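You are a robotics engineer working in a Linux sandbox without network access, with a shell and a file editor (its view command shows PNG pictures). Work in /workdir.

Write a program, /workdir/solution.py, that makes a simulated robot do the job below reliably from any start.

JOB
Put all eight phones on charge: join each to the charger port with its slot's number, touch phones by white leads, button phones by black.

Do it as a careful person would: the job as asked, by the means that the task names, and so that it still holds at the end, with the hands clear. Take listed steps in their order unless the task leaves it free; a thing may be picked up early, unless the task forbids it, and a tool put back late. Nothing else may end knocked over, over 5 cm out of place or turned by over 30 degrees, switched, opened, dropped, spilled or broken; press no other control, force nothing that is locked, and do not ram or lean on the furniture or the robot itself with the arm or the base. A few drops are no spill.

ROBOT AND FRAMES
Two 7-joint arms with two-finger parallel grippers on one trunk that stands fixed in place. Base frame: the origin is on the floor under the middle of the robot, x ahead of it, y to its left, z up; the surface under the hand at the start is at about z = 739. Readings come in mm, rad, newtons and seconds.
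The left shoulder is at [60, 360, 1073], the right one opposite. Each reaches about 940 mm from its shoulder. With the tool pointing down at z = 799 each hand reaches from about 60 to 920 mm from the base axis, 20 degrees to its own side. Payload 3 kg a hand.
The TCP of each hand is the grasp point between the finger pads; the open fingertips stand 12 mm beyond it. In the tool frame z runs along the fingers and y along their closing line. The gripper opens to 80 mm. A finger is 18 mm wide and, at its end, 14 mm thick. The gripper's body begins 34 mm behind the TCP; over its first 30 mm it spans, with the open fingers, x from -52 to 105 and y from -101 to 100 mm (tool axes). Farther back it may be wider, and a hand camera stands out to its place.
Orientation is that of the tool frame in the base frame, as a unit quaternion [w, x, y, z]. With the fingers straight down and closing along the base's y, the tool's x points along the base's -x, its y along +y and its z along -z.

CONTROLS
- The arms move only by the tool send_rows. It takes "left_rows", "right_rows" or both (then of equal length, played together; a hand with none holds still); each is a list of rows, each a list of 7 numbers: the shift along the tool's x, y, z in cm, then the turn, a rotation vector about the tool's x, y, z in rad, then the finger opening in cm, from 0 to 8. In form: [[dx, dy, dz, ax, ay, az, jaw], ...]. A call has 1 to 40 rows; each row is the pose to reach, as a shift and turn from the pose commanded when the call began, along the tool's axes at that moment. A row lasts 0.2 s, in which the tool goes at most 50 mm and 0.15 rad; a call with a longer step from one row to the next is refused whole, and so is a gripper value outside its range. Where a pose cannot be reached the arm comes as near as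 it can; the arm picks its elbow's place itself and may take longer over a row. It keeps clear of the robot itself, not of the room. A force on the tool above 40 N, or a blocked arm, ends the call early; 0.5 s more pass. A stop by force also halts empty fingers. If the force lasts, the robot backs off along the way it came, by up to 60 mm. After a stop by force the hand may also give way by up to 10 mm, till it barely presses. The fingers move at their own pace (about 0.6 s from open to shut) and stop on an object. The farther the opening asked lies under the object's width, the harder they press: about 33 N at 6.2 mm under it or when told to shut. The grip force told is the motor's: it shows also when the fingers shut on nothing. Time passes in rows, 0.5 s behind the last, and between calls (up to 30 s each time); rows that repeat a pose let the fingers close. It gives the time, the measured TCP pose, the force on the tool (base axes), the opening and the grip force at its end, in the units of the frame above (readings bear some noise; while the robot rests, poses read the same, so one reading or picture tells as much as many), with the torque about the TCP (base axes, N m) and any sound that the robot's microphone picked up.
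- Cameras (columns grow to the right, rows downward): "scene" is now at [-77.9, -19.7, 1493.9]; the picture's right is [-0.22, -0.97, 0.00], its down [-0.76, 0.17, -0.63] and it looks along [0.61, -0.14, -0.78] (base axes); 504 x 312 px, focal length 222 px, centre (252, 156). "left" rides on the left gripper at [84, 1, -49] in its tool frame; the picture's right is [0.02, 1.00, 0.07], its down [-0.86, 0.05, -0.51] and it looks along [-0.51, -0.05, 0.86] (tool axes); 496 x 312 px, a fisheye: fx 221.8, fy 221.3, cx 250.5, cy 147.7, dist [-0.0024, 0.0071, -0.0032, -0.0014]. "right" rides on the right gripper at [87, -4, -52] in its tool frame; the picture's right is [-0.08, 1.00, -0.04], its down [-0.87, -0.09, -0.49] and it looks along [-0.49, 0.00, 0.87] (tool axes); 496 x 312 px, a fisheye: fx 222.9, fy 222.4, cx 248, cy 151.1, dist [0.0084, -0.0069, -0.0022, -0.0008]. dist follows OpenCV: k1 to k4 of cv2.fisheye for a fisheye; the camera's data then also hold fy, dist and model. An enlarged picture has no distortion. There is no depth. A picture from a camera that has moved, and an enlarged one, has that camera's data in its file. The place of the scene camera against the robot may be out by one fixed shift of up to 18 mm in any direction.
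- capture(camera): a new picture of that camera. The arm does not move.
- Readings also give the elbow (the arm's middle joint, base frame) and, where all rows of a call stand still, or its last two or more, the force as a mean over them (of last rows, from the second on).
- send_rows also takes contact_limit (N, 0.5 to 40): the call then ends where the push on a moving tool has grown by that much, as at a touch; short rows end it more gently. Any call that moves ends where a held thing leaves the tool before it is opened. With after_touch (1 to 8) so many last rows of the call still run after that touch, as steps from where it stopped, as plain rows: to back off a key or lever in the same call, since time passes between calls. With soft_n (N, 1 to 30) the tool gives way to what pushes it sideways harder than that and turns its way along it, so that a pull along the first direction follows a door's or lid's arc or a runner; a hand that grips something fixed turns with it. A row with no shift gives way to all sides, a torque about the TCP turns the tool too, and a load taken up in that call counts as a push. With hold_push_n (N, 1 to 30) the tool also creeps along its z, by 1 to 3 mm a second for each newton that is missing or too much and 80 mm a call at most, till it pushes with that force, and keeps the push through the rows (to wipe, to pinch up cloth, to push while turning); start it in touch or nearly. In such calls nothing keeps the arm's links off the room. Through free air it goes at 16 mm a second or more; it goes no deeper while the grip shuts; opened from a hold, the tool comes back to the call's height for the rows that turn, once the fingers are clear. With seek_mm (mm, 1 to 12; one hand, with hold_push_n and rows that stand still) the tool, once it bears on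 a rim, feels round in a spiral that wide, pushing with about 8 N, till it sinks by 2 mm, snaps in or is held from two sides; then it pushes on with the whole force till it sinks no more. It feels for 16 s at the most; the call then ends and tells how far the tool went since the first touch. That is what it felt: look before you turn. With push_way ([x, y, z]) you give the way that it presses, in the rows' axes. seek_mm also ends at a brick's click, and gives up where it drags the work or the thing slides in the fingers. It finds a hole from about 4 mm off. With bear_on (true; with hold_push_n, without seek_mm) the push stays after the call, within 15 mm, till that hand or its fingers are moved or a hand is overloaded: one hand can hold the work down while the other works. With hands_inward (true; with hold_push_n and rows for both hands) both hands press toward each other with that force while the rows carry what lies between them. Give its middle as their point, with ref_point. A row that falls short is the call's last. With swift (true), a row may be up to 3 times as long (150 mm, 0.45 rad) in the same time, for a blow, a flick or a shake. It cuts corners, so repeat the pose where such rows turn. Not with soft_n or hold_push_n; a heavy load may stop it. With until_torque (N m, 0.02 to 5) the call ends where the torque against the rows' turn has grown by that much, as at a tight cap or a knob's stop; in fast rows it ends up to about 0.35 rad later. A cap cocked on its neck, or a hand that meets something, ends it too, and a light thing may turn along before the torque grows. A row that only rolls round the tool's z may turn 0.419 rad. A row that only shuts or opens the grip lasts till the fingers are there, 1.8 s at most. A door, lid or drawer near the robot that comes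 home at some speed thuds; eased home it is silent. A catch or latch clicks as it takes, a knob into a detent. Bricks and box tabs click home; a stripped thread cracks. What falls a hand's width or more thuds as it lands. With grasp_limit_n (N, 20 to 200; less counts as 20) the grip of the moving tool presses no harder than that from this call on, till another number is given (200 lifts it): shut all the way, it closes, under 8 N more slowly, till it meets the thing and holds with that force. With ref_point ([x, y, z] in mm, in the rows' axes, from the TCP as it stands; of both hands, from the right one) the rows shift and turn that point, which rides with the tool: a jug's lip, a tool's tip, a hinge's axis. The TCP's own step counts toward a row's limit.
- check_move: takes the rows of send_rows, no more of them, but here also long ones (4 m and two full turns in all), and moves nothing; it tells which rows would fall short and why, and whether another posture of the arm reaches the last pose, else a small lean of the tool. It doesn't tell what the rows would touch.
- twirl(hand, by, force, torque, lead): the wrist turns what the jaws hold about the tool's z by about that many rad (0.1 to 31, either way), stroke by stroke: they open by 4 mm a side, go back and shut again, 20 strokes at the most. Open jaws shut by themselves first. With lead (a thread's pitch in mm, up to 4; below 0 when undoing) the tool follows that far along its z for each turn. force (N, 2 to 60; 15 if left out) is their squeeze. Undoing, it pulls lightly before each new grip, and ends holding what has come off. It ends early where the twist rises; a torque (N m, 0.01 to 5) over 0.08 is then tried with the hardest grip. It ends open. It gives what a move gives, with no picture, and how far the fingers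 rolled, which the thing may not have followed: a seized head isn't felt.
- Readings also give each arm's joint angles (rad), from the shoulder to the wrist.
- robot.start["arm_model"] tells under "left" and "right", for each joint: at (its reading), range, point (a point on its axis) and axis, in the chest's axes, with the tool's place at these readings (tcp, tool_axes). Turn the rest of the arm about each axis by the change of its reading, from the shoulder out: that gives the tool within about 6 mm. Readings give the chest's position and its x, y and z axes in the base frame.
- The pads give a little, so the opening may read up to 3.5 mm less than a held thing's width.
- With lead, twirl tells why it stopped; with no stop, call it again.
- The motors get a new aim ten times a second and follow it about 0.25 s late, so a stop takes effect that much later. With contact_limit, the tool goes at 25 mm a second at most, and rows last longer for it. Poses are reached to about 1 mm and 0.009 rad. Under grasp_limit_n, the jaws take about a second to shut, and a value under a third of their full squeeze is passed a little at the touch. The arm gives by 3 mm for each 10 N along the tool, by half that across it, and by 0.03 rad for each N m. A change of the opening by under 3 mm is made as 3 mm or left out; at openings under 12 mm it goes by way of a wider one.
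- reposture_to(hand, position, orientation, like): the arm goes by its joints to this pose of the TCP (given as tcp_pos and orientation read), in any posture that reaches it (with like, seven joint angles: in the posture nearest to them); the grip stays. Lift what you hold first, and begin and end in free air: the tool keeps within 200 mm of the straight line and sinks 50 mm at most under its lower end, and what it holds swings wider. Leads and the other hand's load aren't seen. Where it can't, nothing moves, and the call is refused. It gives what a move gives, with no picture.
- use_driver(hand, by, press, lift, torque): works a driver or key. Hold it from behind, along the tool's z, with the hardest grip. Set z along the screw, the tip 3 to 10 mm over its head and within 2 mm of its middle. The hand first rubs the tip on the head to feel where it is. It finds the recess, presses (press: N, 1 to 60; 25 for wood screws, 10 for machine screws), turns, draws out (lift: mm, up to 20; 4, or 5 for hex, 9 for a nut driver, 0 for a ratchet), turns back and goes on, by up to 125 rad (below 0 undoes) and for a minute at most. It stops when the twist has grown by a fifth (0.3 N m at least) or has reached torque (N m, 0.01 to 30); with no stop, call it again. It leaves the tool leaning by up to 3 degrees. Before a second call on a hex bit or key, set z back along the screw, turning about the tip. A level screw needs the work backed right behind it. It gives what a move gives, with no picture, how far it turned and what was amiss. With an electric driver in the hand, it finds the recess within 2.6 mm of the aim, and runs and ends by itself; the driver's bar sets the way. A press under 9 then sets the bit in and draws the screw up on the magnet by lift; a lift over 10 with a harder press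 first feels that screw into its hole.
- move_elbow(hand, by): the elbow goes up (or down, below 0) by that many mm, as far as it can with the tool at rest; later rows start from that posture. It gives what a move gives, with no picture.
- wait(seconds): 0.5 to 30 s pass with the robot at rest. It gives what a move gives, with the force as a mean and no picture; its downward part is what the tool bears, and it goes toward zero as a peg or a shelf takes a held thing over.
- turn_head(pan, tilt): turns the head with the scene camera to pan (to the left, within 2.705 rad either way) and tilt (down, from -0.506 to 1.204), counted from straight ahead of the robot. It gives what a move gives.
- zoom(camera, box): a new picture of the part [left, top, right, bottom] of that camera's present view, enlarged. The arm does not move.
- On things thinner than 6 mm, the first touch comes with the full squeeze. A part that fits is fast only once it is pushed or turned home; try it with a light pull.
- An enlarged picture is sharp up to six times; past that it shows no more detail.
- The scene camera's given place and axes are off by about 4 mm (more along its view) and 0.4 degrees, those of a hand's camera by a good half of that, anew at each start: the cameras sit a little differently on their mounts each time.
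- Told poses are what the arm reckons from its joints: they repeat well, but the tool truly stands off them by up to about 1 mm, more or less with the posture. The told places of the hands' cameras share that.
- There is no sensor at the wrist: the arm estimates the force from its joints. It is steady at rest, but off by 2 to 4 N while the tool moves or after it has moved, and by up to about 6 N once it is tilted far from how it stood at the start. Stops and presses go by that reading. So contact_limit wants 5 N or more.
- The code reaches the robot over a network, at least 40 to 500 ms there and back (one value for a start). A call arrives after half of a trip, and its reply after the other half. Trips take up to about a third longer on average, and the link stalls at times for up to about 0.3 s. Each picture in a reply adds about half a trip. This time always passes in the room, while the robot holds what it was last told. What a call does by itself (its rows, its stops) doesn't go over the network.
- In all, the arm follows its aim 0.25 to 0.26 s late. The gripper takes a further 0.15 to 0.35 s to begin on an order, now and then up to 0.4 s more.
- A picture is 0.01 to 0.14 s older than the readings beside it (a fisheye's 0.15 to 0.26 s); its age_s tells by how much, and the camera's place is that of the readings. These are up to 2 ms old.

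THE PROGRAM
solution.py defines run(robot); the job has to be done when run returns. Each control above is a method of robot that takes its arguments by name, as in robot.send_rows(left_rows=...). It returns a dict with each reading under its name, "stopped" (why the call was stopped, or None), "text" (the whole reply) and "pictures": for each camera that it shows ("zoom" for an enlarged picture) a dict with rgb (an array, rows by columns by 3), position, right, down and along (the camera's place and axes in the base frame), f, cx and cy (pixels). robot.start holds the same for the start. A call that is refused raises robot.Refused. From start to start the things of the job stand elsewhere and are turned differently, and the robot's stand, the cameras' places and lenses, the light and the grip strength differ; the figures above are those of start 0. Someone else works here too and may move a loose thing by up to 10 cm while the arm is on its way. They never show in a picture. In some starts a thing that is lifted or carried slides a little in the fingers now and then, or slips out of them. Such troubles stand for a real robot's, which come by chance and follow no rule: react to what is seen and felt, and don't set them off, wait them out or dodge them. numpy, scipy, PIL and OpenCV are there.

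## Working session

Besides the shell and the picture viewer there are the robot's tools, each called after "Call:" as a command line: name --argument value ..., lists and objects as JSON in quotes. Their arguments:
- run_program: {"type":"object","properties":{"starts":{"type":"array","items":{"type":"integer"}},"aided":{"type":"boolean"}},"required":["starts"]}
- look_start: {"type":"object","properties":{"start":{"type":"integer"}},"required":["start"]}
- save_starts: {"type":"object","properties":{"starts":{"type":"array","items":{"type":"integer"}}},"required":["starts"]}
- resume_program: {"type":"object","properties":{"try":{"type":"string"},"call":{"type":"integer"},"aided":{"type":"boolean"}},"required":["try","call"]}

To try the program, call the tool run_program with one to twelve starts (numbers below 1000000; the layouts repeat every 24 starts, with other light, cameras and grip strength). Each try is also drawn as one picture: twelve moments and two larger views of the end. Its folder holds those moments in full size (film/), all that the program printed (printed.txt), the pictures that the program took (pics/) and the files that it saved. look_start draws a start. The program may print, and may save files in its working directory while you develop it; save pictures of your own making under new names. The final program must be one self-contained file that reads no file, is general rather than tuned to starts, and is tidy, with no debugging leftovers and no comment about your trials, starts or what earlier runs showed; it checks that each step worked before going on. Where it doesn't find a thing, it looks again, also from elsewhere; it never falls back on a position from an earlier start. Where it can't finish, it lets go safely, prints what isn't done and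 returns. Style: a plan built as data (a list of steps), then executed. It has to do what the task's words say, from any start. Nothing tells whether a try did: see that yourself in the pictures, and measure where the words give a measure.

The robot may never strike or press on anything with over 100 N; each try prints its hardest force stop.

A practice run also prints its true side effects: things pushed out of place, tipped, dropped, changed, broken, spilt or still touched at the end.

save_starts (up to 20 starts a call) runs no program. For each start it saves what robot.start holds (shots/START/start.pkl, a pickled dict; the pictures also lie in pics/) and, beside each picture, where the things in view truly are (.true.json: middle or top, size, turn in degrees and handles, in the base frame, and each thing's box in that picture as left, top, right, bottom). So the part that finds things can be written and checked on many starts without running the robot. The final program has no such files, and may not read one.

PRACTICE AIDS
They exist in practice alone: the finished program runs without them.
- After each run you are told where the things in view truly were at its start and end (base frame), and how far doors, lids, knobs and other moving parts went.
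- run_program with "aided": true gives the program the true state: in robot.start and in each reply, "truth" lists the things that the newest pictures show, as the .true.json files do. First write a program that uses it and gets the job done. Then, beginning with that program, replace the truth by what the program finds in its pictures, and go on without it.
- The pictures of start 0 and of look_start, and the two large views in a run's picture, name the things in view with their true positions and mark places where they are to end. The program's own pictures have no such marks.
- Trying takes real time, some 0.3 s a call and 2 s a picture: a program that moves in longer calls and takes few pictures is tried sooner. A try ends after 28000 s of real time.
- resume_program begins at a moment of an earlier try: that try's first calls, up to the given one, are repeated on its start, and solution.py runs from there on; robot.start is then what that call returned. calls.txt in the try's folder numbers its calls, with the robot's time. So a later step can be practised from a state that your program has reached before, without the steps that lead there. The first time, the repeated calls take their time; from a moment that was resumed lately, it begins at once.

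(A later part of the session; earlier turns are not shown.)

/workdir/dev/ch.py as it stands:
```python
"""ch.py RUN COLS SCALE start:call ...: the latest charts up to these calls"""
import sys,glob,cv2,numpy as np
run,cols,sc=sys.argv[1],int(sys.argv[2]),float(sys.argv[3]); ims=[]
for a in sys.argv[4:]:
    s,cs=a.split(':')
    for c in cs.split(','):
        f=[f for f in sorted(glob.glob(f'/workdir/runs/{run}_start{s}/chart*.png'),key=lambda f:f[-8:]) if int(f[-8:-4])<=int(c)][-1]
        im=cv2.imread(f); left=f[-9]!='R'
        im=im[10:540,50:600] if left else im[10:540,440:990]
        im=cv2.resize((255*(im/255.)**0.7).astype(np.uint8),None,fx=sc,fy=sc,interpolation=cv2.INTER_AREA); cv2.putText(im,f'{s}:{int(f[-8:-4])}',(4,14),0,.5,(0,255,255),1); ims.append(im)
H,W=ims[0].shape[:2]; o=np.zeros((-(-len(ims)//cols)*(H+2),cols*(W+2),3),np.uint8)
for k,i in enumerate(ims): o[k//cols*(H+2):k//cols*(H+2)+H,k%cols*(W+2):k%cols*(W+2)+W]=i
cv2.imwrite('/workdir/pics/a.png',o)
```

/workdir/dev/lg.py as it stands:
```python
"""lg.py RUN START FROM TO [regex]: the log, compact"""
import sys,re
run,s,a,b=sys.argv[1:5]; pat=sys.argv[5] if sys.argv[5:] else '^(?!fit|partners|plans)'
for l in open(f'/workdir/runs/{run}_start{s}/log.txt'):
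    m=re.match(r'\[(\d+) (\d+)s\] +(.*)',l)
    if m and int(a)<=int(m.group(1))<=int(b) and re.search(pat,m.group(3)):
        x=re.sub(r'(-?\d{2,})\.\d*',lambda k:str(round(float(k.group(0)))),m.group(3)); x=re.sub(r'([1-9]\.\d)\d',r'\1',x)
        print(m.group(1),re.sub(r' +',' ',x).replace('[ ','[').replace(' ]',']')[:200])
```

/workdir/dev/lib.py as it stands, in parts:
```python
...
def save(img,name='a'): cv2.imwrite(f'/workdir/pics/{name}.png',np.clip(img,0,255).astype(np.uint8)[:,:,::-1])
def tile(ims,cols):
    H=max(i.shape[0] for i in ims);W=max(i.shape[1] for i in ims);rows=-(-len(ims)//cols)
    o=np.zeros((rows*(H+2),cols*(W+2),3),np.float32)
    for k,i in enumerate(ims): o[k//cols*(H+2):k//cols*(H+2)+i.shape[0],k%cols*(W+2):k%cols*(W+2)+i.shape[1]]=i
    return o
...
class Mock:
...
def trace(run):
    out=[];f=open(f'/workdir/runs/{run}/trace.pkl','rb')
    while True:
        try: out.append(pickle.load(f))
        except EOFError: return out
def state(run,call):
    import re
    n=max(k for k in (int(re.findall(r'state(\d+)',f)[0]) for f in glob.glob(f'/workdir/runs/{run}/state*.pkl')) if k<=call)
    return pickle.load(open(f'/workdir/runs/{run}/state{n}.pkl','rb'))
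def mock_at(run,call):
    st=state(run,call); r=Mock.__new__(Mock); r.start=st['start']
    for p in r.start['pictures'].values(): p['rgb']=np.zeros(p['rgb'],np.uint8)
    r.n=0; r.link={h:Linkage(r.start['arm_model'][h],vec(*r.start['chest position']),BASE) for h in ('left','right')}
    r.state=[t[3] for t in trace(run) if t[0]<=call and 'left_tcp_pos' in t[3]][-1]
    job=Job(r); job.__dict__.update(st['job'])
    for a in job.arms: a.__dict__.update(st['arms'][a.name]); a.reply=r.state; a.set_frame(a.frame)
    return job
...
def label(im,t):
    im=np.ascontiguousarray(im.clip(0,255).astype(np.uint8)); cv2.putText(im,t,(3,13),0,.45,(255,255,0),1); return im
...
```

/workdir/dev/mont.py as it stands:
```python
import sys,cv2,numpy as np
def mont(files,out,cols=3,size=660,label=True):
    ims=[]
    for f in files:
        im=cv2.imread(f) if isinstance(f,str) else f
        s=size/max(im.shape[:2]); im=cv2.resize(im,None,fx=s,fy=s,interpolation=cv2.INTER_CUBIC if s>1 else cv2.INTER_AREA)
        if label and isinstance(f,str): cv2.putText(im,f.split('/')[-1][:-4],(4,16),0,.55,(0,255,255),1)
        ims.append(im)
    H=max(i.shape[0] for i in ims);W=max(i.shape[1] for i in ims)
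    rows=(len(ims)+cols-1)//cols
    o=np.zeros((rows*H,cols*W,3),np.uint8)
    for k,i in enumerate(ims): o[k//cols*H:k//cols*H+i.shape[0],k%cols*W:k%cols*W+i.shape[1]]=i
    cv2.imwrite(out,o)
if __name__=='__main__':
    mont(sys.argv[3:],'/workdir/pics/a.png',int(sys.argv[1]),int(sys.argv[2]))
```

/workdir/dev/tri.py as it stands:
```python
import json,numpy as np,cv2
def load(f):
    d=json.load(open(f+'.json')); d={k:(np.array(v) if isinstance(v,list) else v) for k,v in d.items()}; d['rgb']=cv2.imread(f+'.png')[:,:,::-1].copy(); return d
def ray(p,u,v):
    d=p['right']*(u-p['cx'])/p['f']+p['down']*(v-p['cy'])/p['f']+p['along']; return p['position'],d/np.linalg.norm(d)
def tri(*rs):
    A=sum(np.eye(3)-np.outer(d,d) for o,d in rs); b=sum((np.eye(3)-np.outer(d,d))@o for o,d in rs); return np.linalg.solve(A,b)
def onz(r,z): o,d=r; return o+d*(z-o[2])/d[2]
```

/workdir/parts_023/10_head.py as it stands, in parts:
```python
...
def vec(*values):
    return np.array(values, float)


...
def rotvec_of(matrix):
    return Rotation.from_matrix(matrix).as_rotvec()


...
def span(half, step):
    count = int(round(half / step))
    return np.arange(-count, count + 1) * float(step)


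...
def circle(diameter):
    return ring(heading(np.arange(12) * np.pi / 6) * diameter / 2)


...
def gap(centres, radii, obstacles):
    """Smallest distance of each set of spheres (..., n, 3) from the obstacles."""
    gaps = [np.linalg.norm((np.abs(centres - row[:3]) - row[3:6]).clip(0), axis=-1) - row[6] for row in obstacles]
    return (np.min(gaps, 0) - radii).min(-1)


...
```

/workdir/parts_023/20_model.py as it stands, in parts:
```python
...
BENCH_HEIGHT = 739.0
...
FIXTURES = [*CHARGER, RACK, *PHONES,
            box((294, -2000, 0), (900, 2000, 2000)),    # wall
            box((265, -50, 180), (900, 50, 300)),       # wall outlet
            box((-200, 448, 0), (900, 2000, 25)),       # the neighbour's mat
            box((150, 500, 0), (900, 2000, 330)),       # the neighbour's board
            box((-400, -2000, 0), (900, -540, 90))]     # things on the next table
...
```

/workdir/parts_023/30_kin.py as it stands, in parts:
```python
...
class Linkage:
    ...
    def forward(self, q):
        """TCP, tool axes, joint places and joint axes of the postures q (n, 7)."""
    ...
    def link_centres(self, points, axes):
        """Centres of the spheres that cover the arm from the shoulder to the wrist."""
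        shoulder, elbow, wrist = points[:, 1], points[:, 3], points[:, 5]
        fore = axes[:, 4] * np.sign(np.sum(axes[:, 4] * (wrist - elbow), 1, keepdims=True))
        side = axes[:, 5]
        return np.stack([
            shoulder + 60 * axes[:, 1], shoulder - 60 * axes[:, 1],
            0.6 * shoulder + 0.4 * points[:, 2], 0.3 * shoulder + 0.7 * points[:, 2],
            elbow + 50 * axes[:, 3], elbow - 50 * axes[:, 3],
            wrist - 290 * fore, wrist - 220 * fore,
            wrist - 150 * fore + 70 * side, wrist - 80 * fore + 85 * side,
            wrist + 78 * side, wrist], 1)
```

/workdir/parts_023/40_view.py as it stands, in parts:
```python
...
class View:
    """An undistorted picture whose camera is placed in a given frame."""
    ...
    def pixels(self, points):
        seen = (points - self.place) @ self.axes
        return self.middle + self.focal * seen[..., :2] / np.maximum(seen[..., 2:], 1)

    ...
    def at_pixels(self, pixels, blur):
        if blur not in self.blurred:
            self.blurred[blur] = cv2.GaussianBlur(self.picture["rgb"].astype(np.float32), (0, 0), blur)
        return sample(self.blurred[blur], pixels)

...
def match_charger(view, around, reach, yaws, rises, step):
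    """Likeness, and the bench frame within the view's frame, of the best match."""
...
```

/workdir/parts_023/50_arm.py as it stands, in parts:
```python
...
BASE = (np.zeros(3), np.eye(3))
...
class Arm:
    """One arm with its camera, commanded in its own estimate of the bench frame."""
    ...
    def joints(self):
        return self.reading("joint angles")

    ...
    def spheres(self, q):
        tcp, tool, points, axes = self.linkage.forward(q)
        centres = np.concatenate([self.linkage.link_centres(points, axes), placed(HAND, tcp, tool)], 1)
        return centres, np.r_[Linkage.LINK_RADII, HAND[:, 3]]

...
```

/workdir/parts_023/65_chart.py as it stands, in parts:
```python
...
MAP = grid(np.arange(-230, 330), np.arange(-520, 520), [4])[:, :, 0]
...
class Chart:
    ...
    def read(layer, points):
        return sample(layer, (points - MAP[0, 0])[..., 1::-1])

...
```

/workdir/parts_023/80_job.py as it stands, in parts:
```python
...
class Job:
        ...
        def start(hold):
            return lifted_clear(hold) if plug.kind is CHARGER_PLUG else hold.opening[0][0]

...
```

View /workdir/pics/a.png

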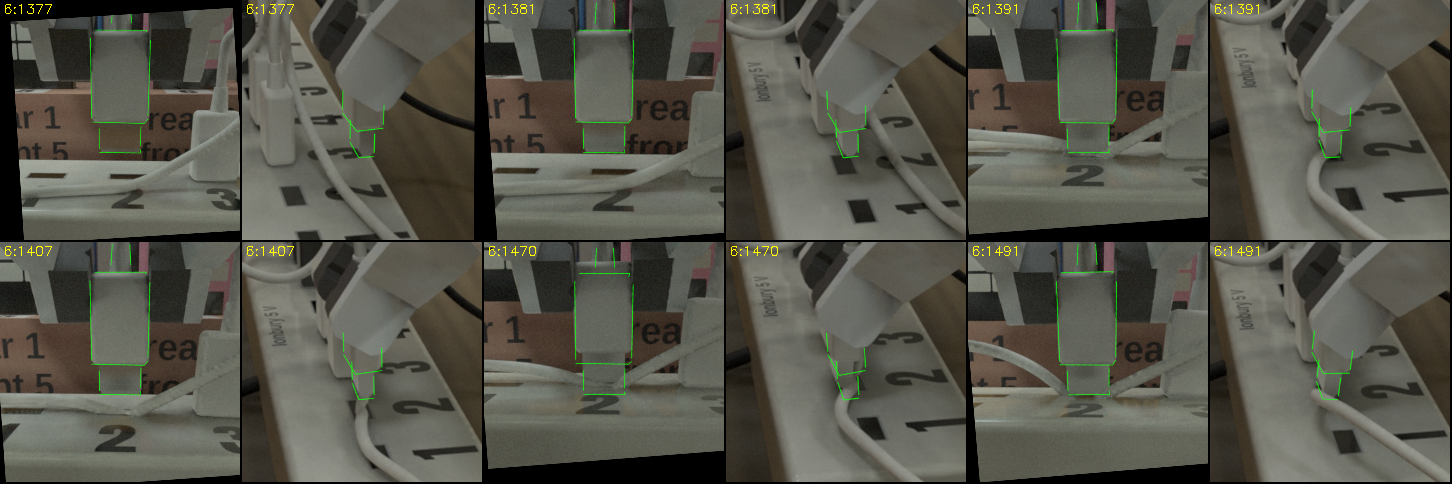

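```bash
cd /workdir && python dev/ch.py 023 3 0.8 2:1911 6:1707,1745 8:1184 10:1404 5:1165; for a in "2 1892 2000" "6 1698 1750" "8 1166 1300" "5 1153 1260"; do python dev/lg.py 023 $a 'plugs \[\(|reach|STOP|closed|touch|SETB' | cut -c1-150; echo; done
cat > dev/t1.py <<'E'
exec(open('/workdir/dev/lib.py').read())
for run,call in (('023_start5',951),('023_start10',1408),('023_start10',1442),('023_start10',1476),('023_start10',1513)):
    job=mock_at(run,call); L,R=job.arms
    c,r=L.spheres(L.joints[None]); c=c[0]
    g=np.array([[gap(c[i:i+1],r[i:i+1],[o]) for o in FIXTURES] for i in range(len(r))])
    idx=np.dstack(np.unravel_index(np.argsort(g,axis=None)[:3],g.shape))[0]
    print(run,call,L.position,L.joints,[(int(i),int(j),round(g[i,j])) for i,j in idx],'links',[(int(g[i].argmin()),round(g[i].min())) for i in range(4,12)]); print(c[4:12].round().astype(int).tolist())
E
python dev/t1.py
```

```text
1911 plugs [(16, 229, -90, 116, -36, 0.96), (12, 266, -72, 118, 1, 0.97), (12, 12, -229, -16, 0, 0.83)]
1911 SETBACK no hand has room to take the lead
1927 plugs [(12, 11, -230, -13, 1, 0.84)]
1936 plugs [(16, 229, -89, 116, -9, 0.94), (12, 266, -70, 114, -7, 0.97), (12, 10, -230, -15, 21, 0.83)]
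1936 SETBACK no hand has room to take the lead
1953 plugs [(12, 12, -229, -13, 16, 0.84)]
1962 plugs [(16, 229, -89, 116, -9, 0.94), (12, 267, -70, 114, -8, 0.97), (12, 11, -229, -14, 2, 0.83)]
1962 SETBACK no hand has room to take the lead
1979 plugs [(12, 12, -229, -13, 1, 0.84)]
1988 plugs [(16, 229, -89, 116, -9, 0.94), (12, 266, -70, 114, -7, 0.96), (12, 11, -229, -15, 22, 0.82)]
1991 reach right white 12 [0.87 -227 3.6] -13 hold 11 3.1 0 to [-85 199 12]
1999 touch 0.73 [-1.0 0.23 -1.1]

1707 plugs [(16, 21, 159, 77, 3, 0.73)]
1707 SETBACK no hand has room to take the lead
1715 plugs [(16, 22, 159, 85, -22, 0.78)]
1715 SETBACK no hand has room to take the lead
1723 plugs [(16, 22, 159, 85, -22, 0.78)]
1723 SETBACK no hand has room to take the lead
1731 plugs [(16, 22, 159, 85, -22, 0.78)]
1740 plugs [(16, 235, -231, 92, 13, 0.94), (12, 277, -228, 89, -50, 0.94)]
1743 reach right white 16 [241 -350 6.0] 98 hold 120 1.0 -0.45 to [88 -399 15]
1746 touch -0.44 [-0.28 -0.51 0.7]
1748 closed right None 0.90 42 [-0.28 -0.51 0.7]
1748 SETBACK the fingers do not hold what they should

1184 plugs [(16, 223, -118, 128, -12, 0.96), (12, 256, -91, 125, -57, 0.97)]
1184 SETBACK no hand has room to take the lead
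1218 plugs [(16, 224, -117, 126, -12, 0.97), (12, 255, -90, 128, -3, 0.97)]
1218 SETBACK no hand has room to take the lead
1253 plugs [(16, 224, -117, 126, -12, 0.97), (12, 255, -90, 129, -3, 0.97)]
1253 SETBACK no hand has room to take the lead
1288 plugs [(16, 224, -117, 126, -12, 0.97), (12, 256, -90, 128, -3, 0.97)]
1296 plugs [(16, 224, -117, 126, -12, 0.97), (12, 256, -90, 126, -23, 0.97)]
1296 SETBACK no hand has room to take the lead

1163 plugs [(16, 216, 123, -110, -21, 0.93), (12, 253, 107, -111, -5, 0.98)]
1166 reach left white 16 [246 246 5.2] -103 hold 128 -1.0 -0.25 to [89 400 14]
1169 touch 0.26 [1.6 1.1 -0.1]
1171 closed left None 0.70 38 [-0.09 -0.11 -0.3]
1171 SETBACK the fingers do not hold what they should
1191 plugs [(16, 187, -209, 100, -12, 0.95), (12, 228, -202, 98, 1, 0.96)]
1194 reach right white 16 [195 -257 6.3] 100 hold 48 0.75 0 to [90 -400 12]
1197 touch 0.31 [-1.1 0.08 -0.2]
1199 closed right None 1.8 38 [-1.1 -0.52 0.8]
1220 plugs [(16, 48, -374, 164, -38, 0.94), (12, 228, -205, 92, 2, 0.96)]
1222 reach right white 16 [58 -377 5.0] 164 hold 11 0 0 to [-85 199 12]
1230 touch 0.71 [0.02 0.81 0.5]
1232 closed right None 15 38 [-2.9 0.59 1.8]

023_start5 951 [248.21 253.66  67.51] [ 1.12  0.94 -0.69  1.8   0.58  0.31  0.47] [(28, 5, 10), (30, 5, 14), (34, 5, 15)] links [(8, 377), (3, 396), (3, 307), (3, 241), (8, 231), (8, 186), (4, 121), (4, 62)]
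[[-197, 287, 493], [-243, 215, 442], [-109, 205, 434], [-63, 212, 382], [-12, 288, 344], [36, 309, 295], [89, 311, 234], [84, 235, 219]]
023_start10 1408 [262.32 258.04  65.89] [ 0.84  0.88 -0.58  1.86  0.64  0.19  0.2 ] [(130, 5, 4), (28, 5, 5), (133, 5, 8)] links [(8, 366), (3, 386), (3, 301), (3, 234), (3, 225), (4, 182), (4, 114), (4, 50)]
[[-169, 276, 506], [-209, 194, 464], [-76, 198, 446], [-35, 207, 390], [1, 284, 340], [41, 307, 285], [89, 309, 221], [96, 232, 214]]
023_start10 1442 [259.6  257.6   37.19] [ 0.68  0.87 -0.43  1.87  0.27  0.11  0.47] [(130, 5, 7), (28, 5, 9), (133, 5, 12)] links [(8, 332), (3, 376), (3, 289), (3, 223), (8, 191), (8, 154), (4, 121), (4, 57)]
[[-148, 305, 498], [-186, 219, 467], [-55, 229, 436], [-19, 235, 377], [28, 309, 331], [66, 329, 274], [106, 329, 204], [94, 254, 189]]
023_start10 1476 [258.57 256.33  14.69] [ 0.58  0.89 -0.36  1.85 -0.02  0.07  0.7 ] [(130, 5, 8), (28, 5, 10), (133, 5, 12)] links [(8, 308), (3, 364), (8, 270), (3, 215), (8, 165), (8, 132), (8, 107), (4, 68)]
[[-134, 324, 488], [-169, 235, 461], [-40, 251, 426], [-7, 257, 364], [52, 324, 323], [91, 343, 266], [127, 343, 194], [98, 274, 172]]
023_start10 1513 [251.01 242.02  23.79] [ 0.59  0.86 -0.34  1.79  0.35  0.31  0.32] [(130, 5, 4), (133, 5, 7), (131, 5, 8)] links [(8, 316), (3, 376), (5, 281), (3, 228), (8, 184), (8, 152), (4, 109), (4, 42)]
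[[-140, 322, 496], [-177, 232, 471], [-45, 241, 444], [-7, 241, 386], [38, 311, 332], [77, 327, 274], [120, 320, 206], [113, 243, 201]]
```

View /workdir/pics/a.png

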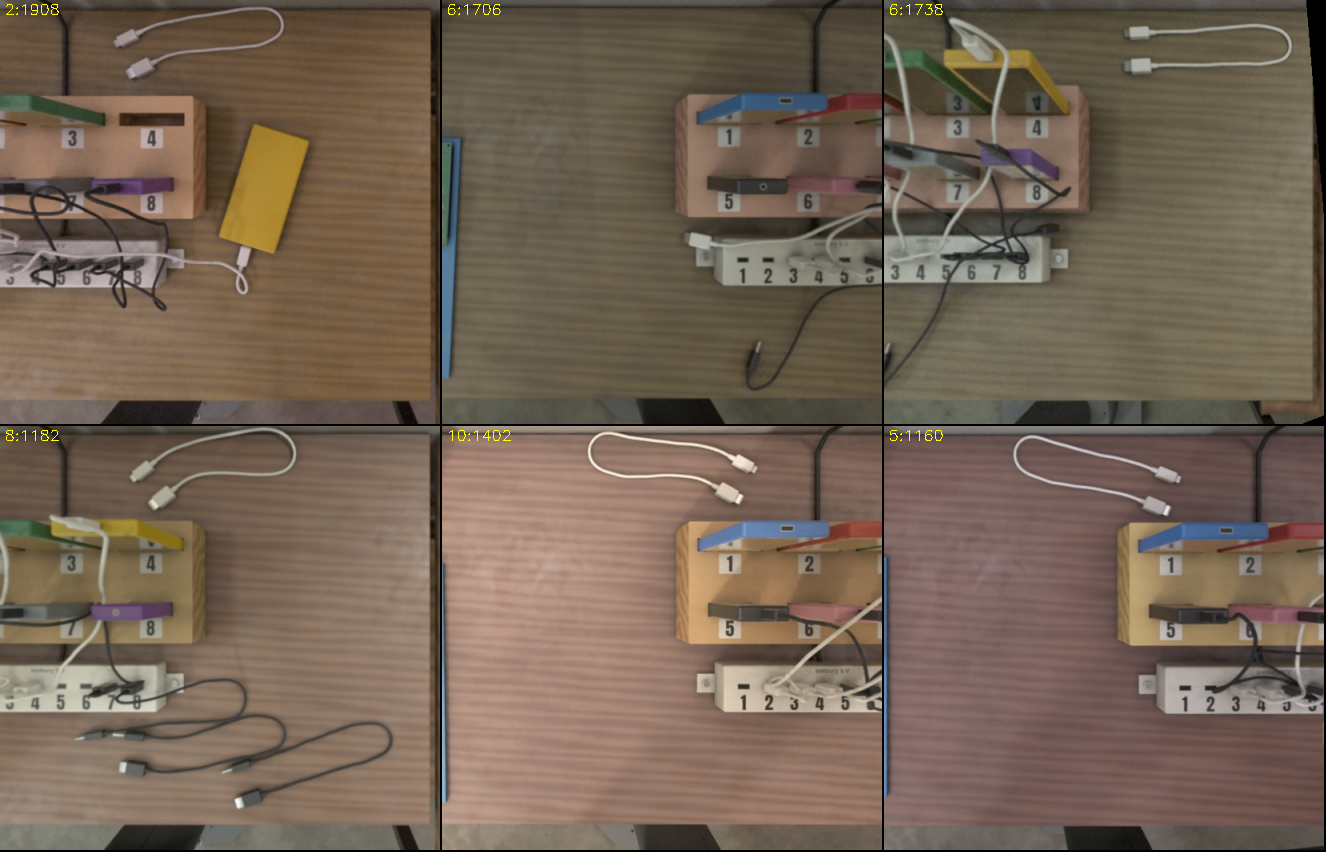

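```bash
cd /workdir && cat > dev/t1.py <<'E'
exec(open('/workdir/dev/lib.py').read())
for run,calls in (('023_start5',(949,951)),('023_start10',(1406,1408,1439,1441,1442,1472,1474,1475,1476))):
    for t in trace(run):
        if t[0] in calls and 'left_tcp_pos' in t[3]: print(run,t[0],t[1],len(t[2].get('left_rows',[])),t[3]['clock'],t[3]['left_tcp_pos'],t[3]['left_joint angles'],t[3]['left_contact_force'],t[3]['left_ft_torque'],t[3]['stopped'])
print(state('023_start10',1400)['start']['arm_model']['left'])
E
python dev/t1.py; for s in 5 10; do head -c 900 runs/023_start$s/printed.txt; echo; done; ls runs/023_start10/film
```

```text
023_start5 949 reposture_to 0 1285.6 [699.0, 73.0, 855.0] [1.183, 0.859, -0.768, 1.836, 0.546, 0.375, 0.471] [1.6, 0.7, -1.3] [0.15, 0.07, -0.16] None
023_start5 951 send_rows 5 1287.2 [700.1, 72.2, 807.7] [1.124, 0.941, -0.691, 1.798, 0.576, 0.309, 0.473] [1.2, 0.5, -0.8] [0.07, 0.05, -0.11] stopped in row 5 (left hand): the arm was blocked (forearm on something outside); the commanded pose is now the measured one
023_start10 1406 reposture_to 0 2312.7 [732.8, 210.7, 852.7] [0.92, 0.784, -0.677, 1.908, 0.599, 0.274, 0.211] [-1.1, -0.7, 0.8] [-0.29, -0.22, -0.05] None
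023_start10 1408 send_rows 5 2314.9 [736.5, 211.7, 803.3] [0.836, 0.876, -0.578, 1.857, 0.637, 0.194, 0.197] [-1.0, -0.8, -0.1] [-0.22, -0.18, 0.14] stopped in row 5 (left hand): the arm was blocked; the commanded pose is now the measured one
023_start10 1439 reposture_to 0 2360.6 [733.1, 210.8, 852.1] [0.761, 0.705, -0.527, 1.937, 0.241, 0.216, 0.473] [-0.5, -1.1, 2.3] [-0.15, -0.01, 0.3] None
023_start10 1441 send_rows 5 2362.8 [733.2, 211.0, 781.9] [0.688, 0.85, -0.44, 1.88, 0.272, 0.117, 0.473] [-0.2, 0.2, 1.5] [-0.28, 0.1, 0.18] None
023_start10 1442 send_rows 2 2364.2 [733.8, 211.2, 774.6] [0.679, 0.869, -0.429, 1.869, 0.274, 0.108, 0.473] [0.0, -0.3, 1.4] [-0.2, 0.03, 0.02] stopped in row 2 (left hand): the arm was blocked (forearm on something outside); the commanded pose is now the measured one
023_start10 1472 reposture_to 0 2411.6 [732.5, 209.9, 852.4] [0.628, 0.66, -0.41, 1.946, -0.056, 0.201, 0.674] [0.0, 0.3, 0.9] [-0.44, 0.12, 0.08] None
023_start10 1474 send_rows 5 2413.8 [732.5, 210.9, 782.1] [0.592, 0.819, -0.372, 1.892, -0.031, 0.098, 0.689] [-0.9, 1.1, 1.8] [-0.41, 0.1, -0.12] None
023_start10 1475 send_rows 2 2415.1 [732.4, 210.0, 764.0] [0.586, 0.862, -0.365, 1.871, -0.026, 0.077, 0.696] [0.5, 0.0, 1.8] [-0.23, 0.21, 0.15] None
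023_start10 1476 send_rows 18 2419.4 [732.8, 209.9, 752.1] [0.581, 0.89, -0.36, 1.855, -0.021, 0.065, 0.698] [1.0, -0.5, 2.0] [-0.21, 0.15, 0.08] stopped in row 17 (left hand): the force on the tool changed by as much as was asked; the commanded pose now lies on the row's line, as far along as the tool got
{'at': [0.16022, -0.36477, 0.13107, 2.22355, 0.04852, 1.28055, 0.2693], 'range': [[-2.86234, 2.86234], [-1.72788, 1.72788], [-2.86234, 2.86234], [0.10472, 3.03687], [-2.86234, 2.86234], [-0.57596, 3.12414], [-3.64774, 2.07694]], 'point': [[60.0, 360.0, 0.0], [60.0, 360.0, 0.0], [-51.3, 378.0, 295.2], [22.4, 355.2, 324.4], [398.8, 247.3, 293.4], [398.8, 247.3, 293.4], [483.6, 224.0, 186.3]], 'axis': [[0.0, 0.0, -1.0], [0.1596, 0.9872, 0.0], [0.3522, -0.0569, -0.9342], [0.2787, 0.9593, 0.0466], [-0.9237, 0.2544, 0.2864], [0.2656, 0.9641, 0.0002], [0.0002, -0.0002, 1.0]], 'slides': [False, False, False, False, False, False, False], 'tcp': [483.6, 224.0, 86.3], 'tool_axes': [[-1.0, -0.0004, 0.0002], [-0.0004, 1.0, 0.0002], [-0.0002, 0.0002, -1.0]]}

Not done: connect 1

00_0s.png
01_51s.png
02_145s.png
03_231s.png
04_361s.png
05_556s.png
06_849s.png
07_1046s.png
08_1288s.png
09_1586s.png
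10_2163s.png
11_2490s.png
```

```bash
cd /workdir && cat > dev/t1.py <<'E'
exec(open('/workdir/dev/lib.py').read())
ims=[]
for n in (0,3,5,9):
    r=Mock(n); v=View(r.start['pictures']['scene'],BASE); s=1.4
    im=cv2.resize(r.start['pictures']['scene']['rgb'],None,fx=s,fy=s)
    for name in ('left','right'):
        a=Arm(r,name); c,rad=a.spheres(a.joints[None]); 
        for i,(p,R) in enumerate(zip(c[0][:12],rad)):
            d=((p-v.place)@v.axes)[2]
            if d>60 and i>=6: cv2.circle(im,tuple(int(x) for x in v.pixels(p)*s),int(R*v.focal/d*s),(255,0,0) if i<10 else (0,255,0),1)
    ims.append(im)
save(tile(ims,2))
E
python dev/t1.py
```

```text
(no output)
```

View /workdir/pics/a.png

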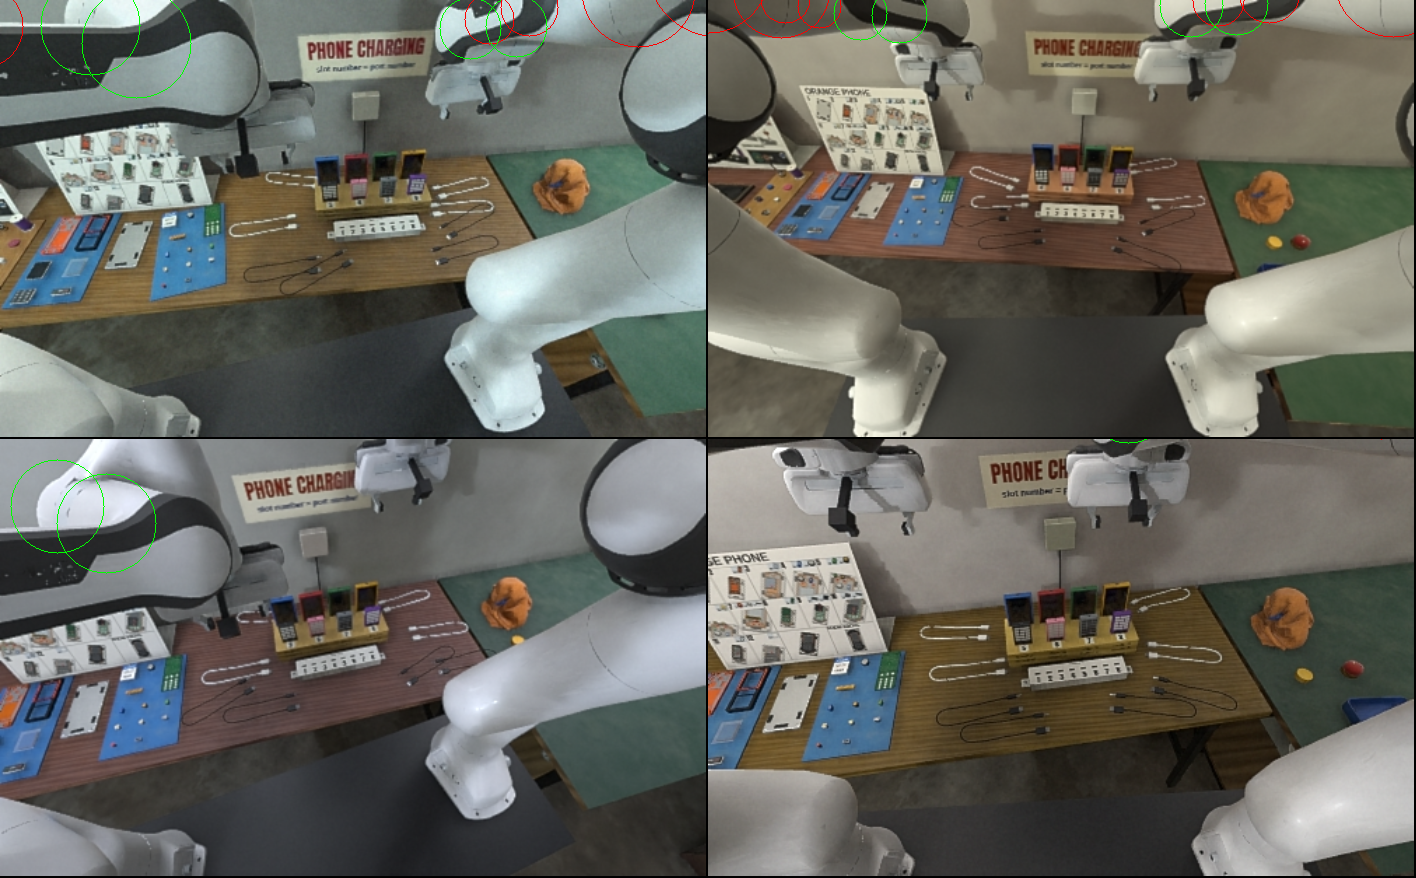

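View /workdir/runs/023_start10/film/06_849s.png

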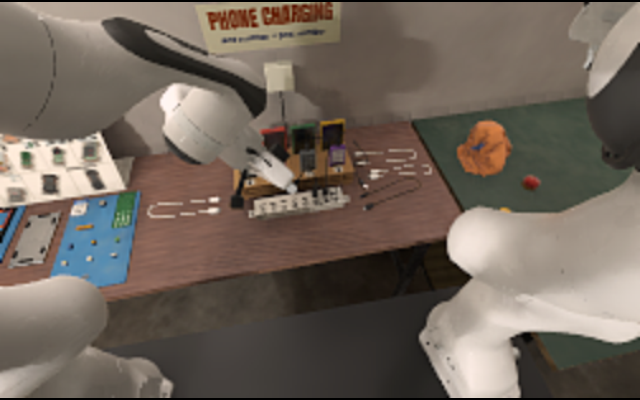

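```bash
cd /workdir && python dev/ch.py 023 3 0.8 12:410,610,640,690 13:575,620; for a in "12 384 440" "12 587 760" "13 551 680"; do python dev/lg.py 023 $a 'plugs \[\(|reach|STOP|closed|touch|SETB|HEARD|offered' | cut -c1-150; echo; done
cat > dev/t1.py <<'E'
import glob,cv2,numpy as np,re
for d in sorted(glob.glob('/workdir/runs/023_start*')):
    out=[]
    for side,y in (('L',400),('R',-400)):
        im=cv2.imread(sorted(glob.glob(d+f'/chart{side}*.png'))[0]).astype(float); c=519-y
        p=im[:50,c-15:c+15].mean(1); g=np.linalg.norm(p[2:]-p[:-2],axis=1); out.append(329-int(np.nonzero(g>0.5*g.max())[0].max())-1)
    print(out,end=' ')
F={};S={}
for f in glob.glob('/workdir/runs/023_start*/log.txt'):
    n=None
    for l in open(f):
        w=l.split()
        if len(w)>2 and w[2]=='watch': n=0
        if len(w)>2 and w[2]=='fit' and n is not None:
            n+=1
            if n==2: S.setdefault(w[4],[]).append(float(w[5])); n=None
        m=re.search(r'SEATED (\S+) \(.*\) (\S+) (\S+)',l)
        if m: F.setdefault(m[1],[]).append(round(float(m[3])))
print()
for k in S: print(k,len(S[k]),np.percentile(S[k],[0,5,10,25,50,100]),'force',np.percentile(F[k],[0,25,50,75,90,95,100]))
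E
python dev/t1.py
```

```text
404 plugs [(16, -82, -209, 102, 10, 0.97), (16, -119, -132, 101, -32, 0.97), (9.5, -38, -200, 104, 90, 0.97), (9.5, -75, -138, 105, 5, 0.96)]
408 reach left black 16 [-117 -142 6.0] 101 hold 11 0 0 to [-85 199 12]
416 touch 1.5 [-1.1 0.78 1.3]
418 closed left None 15 28 [-0.09 -0.11 -0.5]

606 plugs [(16, -49, -176, 85, 8, 0.93)]
609 reach right black 16 [-50 -187 4.5] 85 hold 11 3.1 -0.25 to [-85 198 14]
617 touch 0.85 [0.47 -0.55 4.2]
619 closed right None 19 28 [-0.09 -0.11 5.1]
619 SETBACK the fingers do not hold what they should
639 plugs [(16, -50, -180, 83, 7, 0.89)]
642 reach right black 16 [-63 -259 3.7] 78 hold 80 0.00 0 to [-85 150 12]
645 touch 1.0 [-1.3 0.05 4.2]
647 closed right None 2.0 27 [-0.61 0.94 3.4]
667 HEARD reposture_to thud
677 plugs [(16, -75, 177, 19, 39, 0.97), (9.5, -113, -62, -49, 7, 0.93)]
680 reach left black 16 [-73 178 4.1] 19 hold -2.0 0 -0.10 to [-98 157 453]
688 touch 1.5 [-0.09 -0.11 1.3]
690 closed left 16 15 28 [-0.77 -0.29 -0.4]
703 offered [-120 84 435] 15 [-0.6 -0.33 0.96 2.2 1.4 1.7 -1.1]
708 closed right 16 15 28 [4.1 0.18 3.7]

568 plugs [(16, 57, -275, 95, -5, 0.8), (9.5, 97, -269, 98, -38, 0.96)]
570 reach right black 16 [58 -286 2.9] 95 hold 11 3.1 0 to [-85 199 12]
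578 touch 1.3 [-0.74 1.8 0.8]
580 closed right None 16 44 [0.19 1.5 -0.9]
612 plugs [(16, -86, 210, 56, 4, 0.98), (9.5, -47, -59, -31, 20, 0.85)]
615 reach left black 16 [-85 212 5.0] 56 hold -2.0 0 -0.10 to [-98 217 452]
623 touch 1.2 [1.3 -1. 2.]
625 closed left 16 15 43 [0.33 -0.38 2.3]
635 offered [-120 144 435] 15 [-0.43 0. 0.85 2.0 1.1 1.5 -1.0]
636 HEARD reposture_to thud, thud, thud, thud
640 closed right 16 15 43 [1.2 -0.51 -1.]

[308, 305] [307, 306] [306, 304] [305, 308] [305, 307] [305, 305] [305, 306] [308, 307] [308, 283] [307, 304] [285, 308] [308, 296] 
16 89 [0.31  0.364 0.378 0.41  0.47  0.55 ] force [ 7.  10.  12.5 16.  19.  20.  22. ]
9.50 45 [0.28  0.42  0.478 0.5   0.52  0.6  ] force [ 6.  11.  13.  16.  16.8 17.  17. ]
12.50 36 [0.28  0.33  0.345 0.36  0.375 0.42 ] force [ 9.  11.  12.  14.  15.7 18.  20. ]
```

View /workdir/pics/a.png

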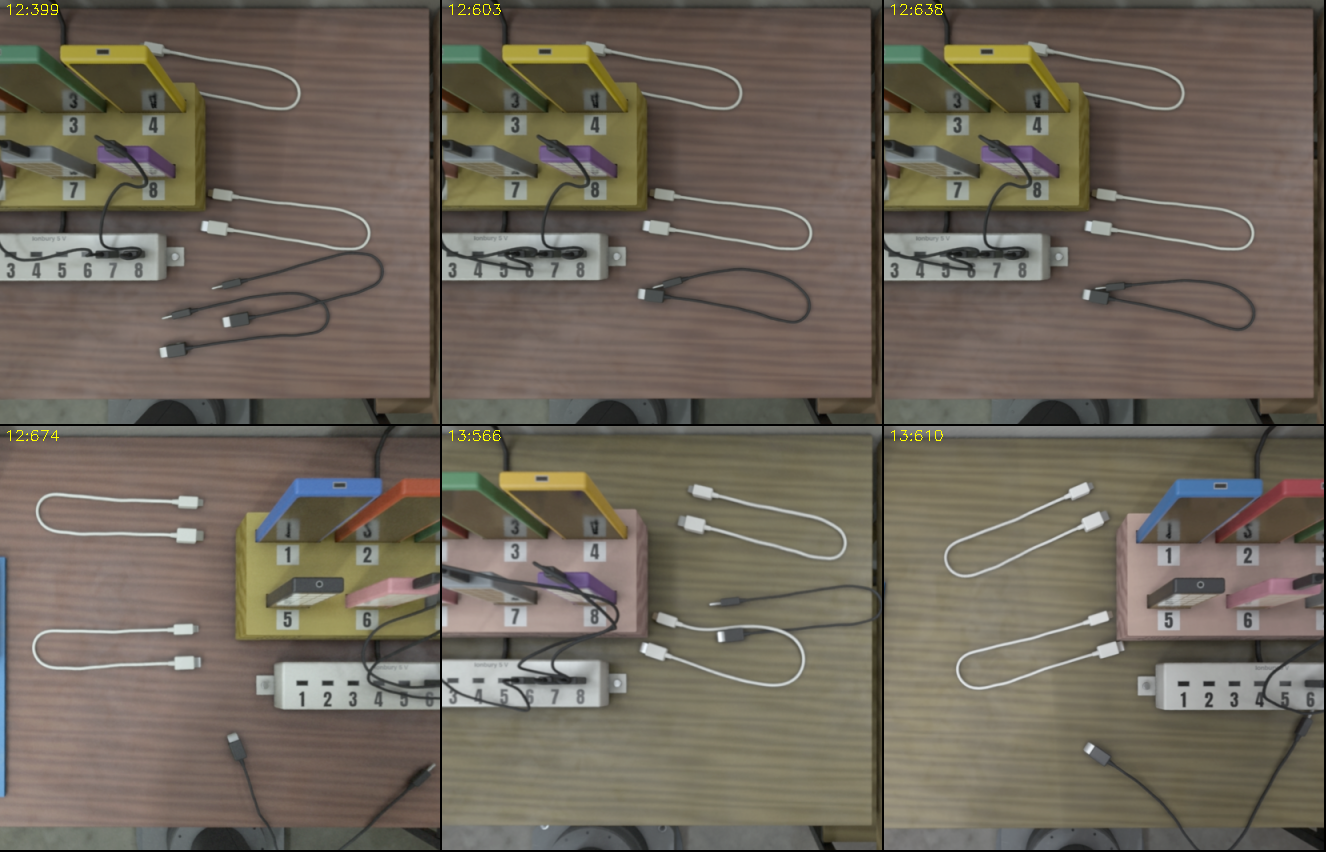

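Call:
save_starts --starts '[14,15,16,17,18,19,20,21,22,23]'

```text
shots/14: start.pkl, pics/000_scene.true.json, pics/000_right.true.json, pics/000_left.true.json
shots/15: start.pkl, pics/000_scene.true.json, pics/000_right.true.json, pics/000_left.true.json
shots/16: start.pkl, pics/000_scene.true.json, pics/000_right.true.json, pics/000_left.true.json
shots/17: start.pkl, pics/000_scene.true.json, pics/000_right.true.json, pics/000_left.true.json
shots/18: start.pkl, pics/000_scene.true.json, pics/000_right.true.json, pics/000_left.true.json
shots/19: start.pkl, pics/000_scene.true.json, pics/000_right.true.json, pics/000_left.true.json
shots/20: start.pkl, pics/000_scene.true.json, pics/000_right.true.json, pics/000_left.true.json
shots/21: start.pkl, pics/000_scene.true.json, pics/000_right.true.json, pics/000_left.true.json
shots/22: start.pkl, pics/000_scene.true.json, pics/000_right.true.json, pics/000_left.true.json
shots/23: start.pkl, pics/000_scene.true.json, pics/000_right.true.json, pics/000_left.true.json
```

```bash
cd /workdir && cat > dev/t1.py <<'E'
exec(open('/workdir/dev/lib.py').read())
ims=[]
for n in range(14,24):
    r=Mock(n); v=View(r.start['pictures']['scene'],BASE)
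    l,fr=match_charger(v,vec(500,-50,BENCH_HEIGHT),(220,450),np.radians(span(12,3)),[0],3)
    print(n,round(l,2),fr[0],round(rotvec_of(fr[1])[2],2))
    v=View(r.start['pictures']['scene'],fr)
    im=v.at_pixels(v.pixels(MAP),0.3)[::-1,::-1]
    ims.append(label(cv2.resize(255*(im/255)**.6,None,fx=.45,fy=.45,interpolation=cv2.INTER_AREA),str(n)))
save(tile(ims,3))
E
python dev/t1.py
```

```text
14 0.84 [ 554. -122.  739.] 0.0
15 0.73 [422. -77. 739.] 0.0
16 0.83 [ 534.25 -183.31  739.  ] -0.1
17 0.75 [ 413.42 -117.62  739.  ] 0.05
18 0.85 [ 524.2  -164.15  739.  ] -0.1
19 0.86 [ 477.24 -123.02  739.  ] -0.1
20 0.84 [ 410. -113.  739.] 0.0
21 0.8 [442.06 -44.02 739.  ] 0.1
22 0.86 [ 475.2  -113.76  739.  ] -0.1
23 0.86 [ 523.94 -162.9   739.  ] 0.05
```

View /workdir/pics/a.png

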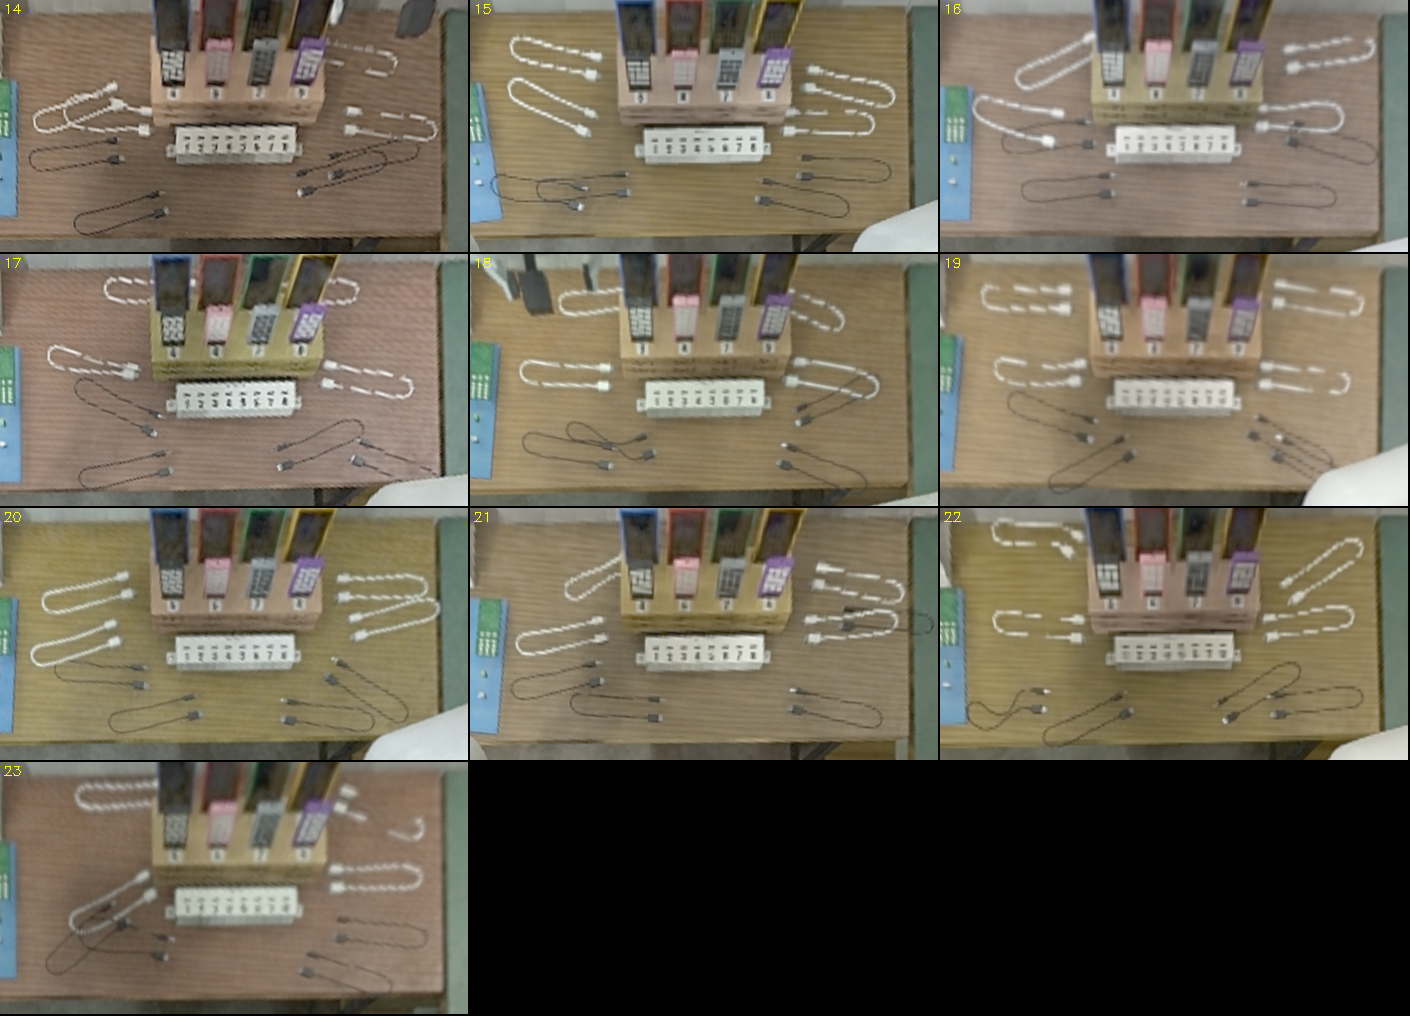

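```bash
cd /workdir && sed -i 's/        side = axes\[:, 5\]/        side = -axes[:, 5]/' parts/30_kin.py && cat > dev/t1.py <<'E'
exec(open('/workdir/dev/lib.py').read())
rows=[]
for d in sorted(glob.glob('/workdir/runs/02[23]_start*')):
    run=os.path.basename(d); job=mock_at(run,100); tr=trace(run); last=job.robot.start
    for c,n,k,r in tr:
        if n=='reposture_to': rows.append((run,c,k['hand'],1,np.array(r[k['hand']+'_joint angles']),job))
        if n=='send_rows' and 'out of reach' in r['text']:
            h='left' if 'left_rows' in k else 'right'; rows.append((run,c,h,2,np.array(r[h+'_joint angles']),job))
    for l in open(d+'/log.txt'):
        m=re.match(r'\[(\d+) .*from (\w+) \[(.*?)\] to \[(.*?)\]',l)
        if m: rows.append((run,int(m[1]),m[2],0,np.array(m[4].split(),float),job))
out=[]
for run,c,h,ok,q,job in rows:
    a=job.left if h=='left' else job.right
    tcp,tool,pts,ax=a.linkage.forward(q[None]); cs,r=a.spheres(q[None]); sh=pts[0,1]
    w=pts[0,5]-sh; j7=pts[0,6]-sh
    big=r>15; fs=(np.linalg.norm(cs[0,big][None,8:]-cs[0,:2,None],axis=-1)-r[big][8:]).min()-93
    out.append((ok,q[3],q[4],q[5],np.linalg.norm(w),np.hypot(*w[:2]),np.hypot(*(tcp[0]-sh)[:2]),tcp[0,2],fs,gap(cs[:,big][:,4:],r[big][4:],a.body)[0],tool[0,2,2]))
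out=np.array(out); pickle.dump(([r[:5] for r in rows],out),open('dev/swings.pkl','wb'))
print('ok q4 q5 q6 |w| wr tcpr tcpz fs body tz')
for k in (1,0,2): print(k,(out[:,0]==k).sum()); print(np.percentile(out[out[:,0]==k],[0,1,10,50,90,99,100],axis=0))
for lo in range(-10,60,10):
    m=(out[:,8]>=lo)&(out[:,8]<lo+10); print('fs',lo,[(out[m,0]==k).sum() for k in (1,0,2)])
for lo in np.arange(2.3,3.05,.1):
    m=(out[:,1]>=lo)&(out[:,1]<lo+.1); print('q4',round(lo,1),[int((out[m,0]==k).sum()) for k in (1,0,2)])
E
python dev/t1.py | sed 's/np.int64//g'
```

```text
ok q4 q5 q6 |w| wr tcpr tcpz fs body tz
1 9260
[[  1.     0.53  -2.4   -0.54 217.02 152.59 188.82  47.77 -58.67 -66.9   -1.  ]
 [  1.     1.18  -1.2    0.2  279.24 240.42 303.89  89.9   22.83  15.26  -1.  ]
 [  1.     1.83  -0.45   0.6  344.08 302.32 378.7  159.06 101.13  63.7   -1.  ]
 [  1.     2.26   0.37   1.32 451.58 376.55 464.06 364.99 227.83 147.58  -0.99]
 [  1.     2.63   1.25   1.57 559.5  505.01 593.4  438.   309.36 163.41  -0.61]
 [  1.     2.83   1.75   1.88 674.84 631.05 706.85 468.58 406.8  163.45  -0.23]
 [  1.     3.02   2.8    2.57 719.02 706.46 812.85 480.19 464.81 163.45   0.01]]
0 210
[[  0.     1.07  -1.82  -0.57 214.74 204.35 264.44 107.08 -71.93 -66.8   -1.  ]
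 [  0.     1.81  -1.71   0.38 214.74 204.35 264.44 110.74 -71.93 -26.08  -1.  ]
 [  0.     2.61  -1.59   0.53 218.11 216.45 266.5  111.84 -67.23 -22.32  -1.  ]
 [  0.     2.99  -1.46   1.02 227.83 224.89 295.01 113.21 -59.51 -14.01  -1.  ]
 [  0.     3.02  -0.74   1.47 349.65 306.29 374.53 225.13  98.59  80.47  -0.9 ]
 [  0.     3.03   1.31   1.69 564.02 526.09 563.16 435.77 331.04 163.42  -0.29]
 [  0.     3.03   1.44   2.   687.13 686.87 768.87 436.53 383.19 163.42   0.51]]
2 121
[[  2.     2.82  -1.45   0.17 213.13 197.64 251.42  52.05 -28.96 -20.09  -1.  ]
 [  2.     2.83  -1.44   0.17 213.78 208.75 266.18  54.01 -26.33 -15.52  -1.  ]
 [  2.     2.98  -1.1    0.23 214.11 212.03 269.   109.25 -24.92  -8.92  -1.  ]
 [  2.     3.02  -0.98   0.55 216.39 214.83 296.55 126.93 -18.56  -0.71  -0.99]
 [  2.     3.03  -0.87   0.84 229.45 229.4  312.86 168.45  -8.54  22.96  -0.93]
 [  2.     3.03  -0.09   1.05 280.71 271.68 363.26 210.27  71.4   68.26  -0.82]
 [  2.     3.04   1.28   1.08 283.08 278.01 363.31 304.88  71.46  68.58  -0.81]]
fs -10 [(13), (2), (11)]
fs 0 [(19), (0), (0)]
fs 10 [(33), (0), (0)]
fs 20 [(45), (1), (1)]
fs 30 [(69), (0), (0)]
fs 40 [(68), (0), (0)]
fs 50 [(77), (1), (0)]
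q4 2.3 [1097, 2, 0]
q4 2.4 [1086, 5, 0]
q4 2.5 [978, 1, 0]
q4 2.6 [602, 6, 0]
q4 2.7 [369, 3, 0]
q4 2.8 [129, 28, 6]
q4 2.9 [31, 80, 20]
q4 3.0 [6, 73, 95]
```

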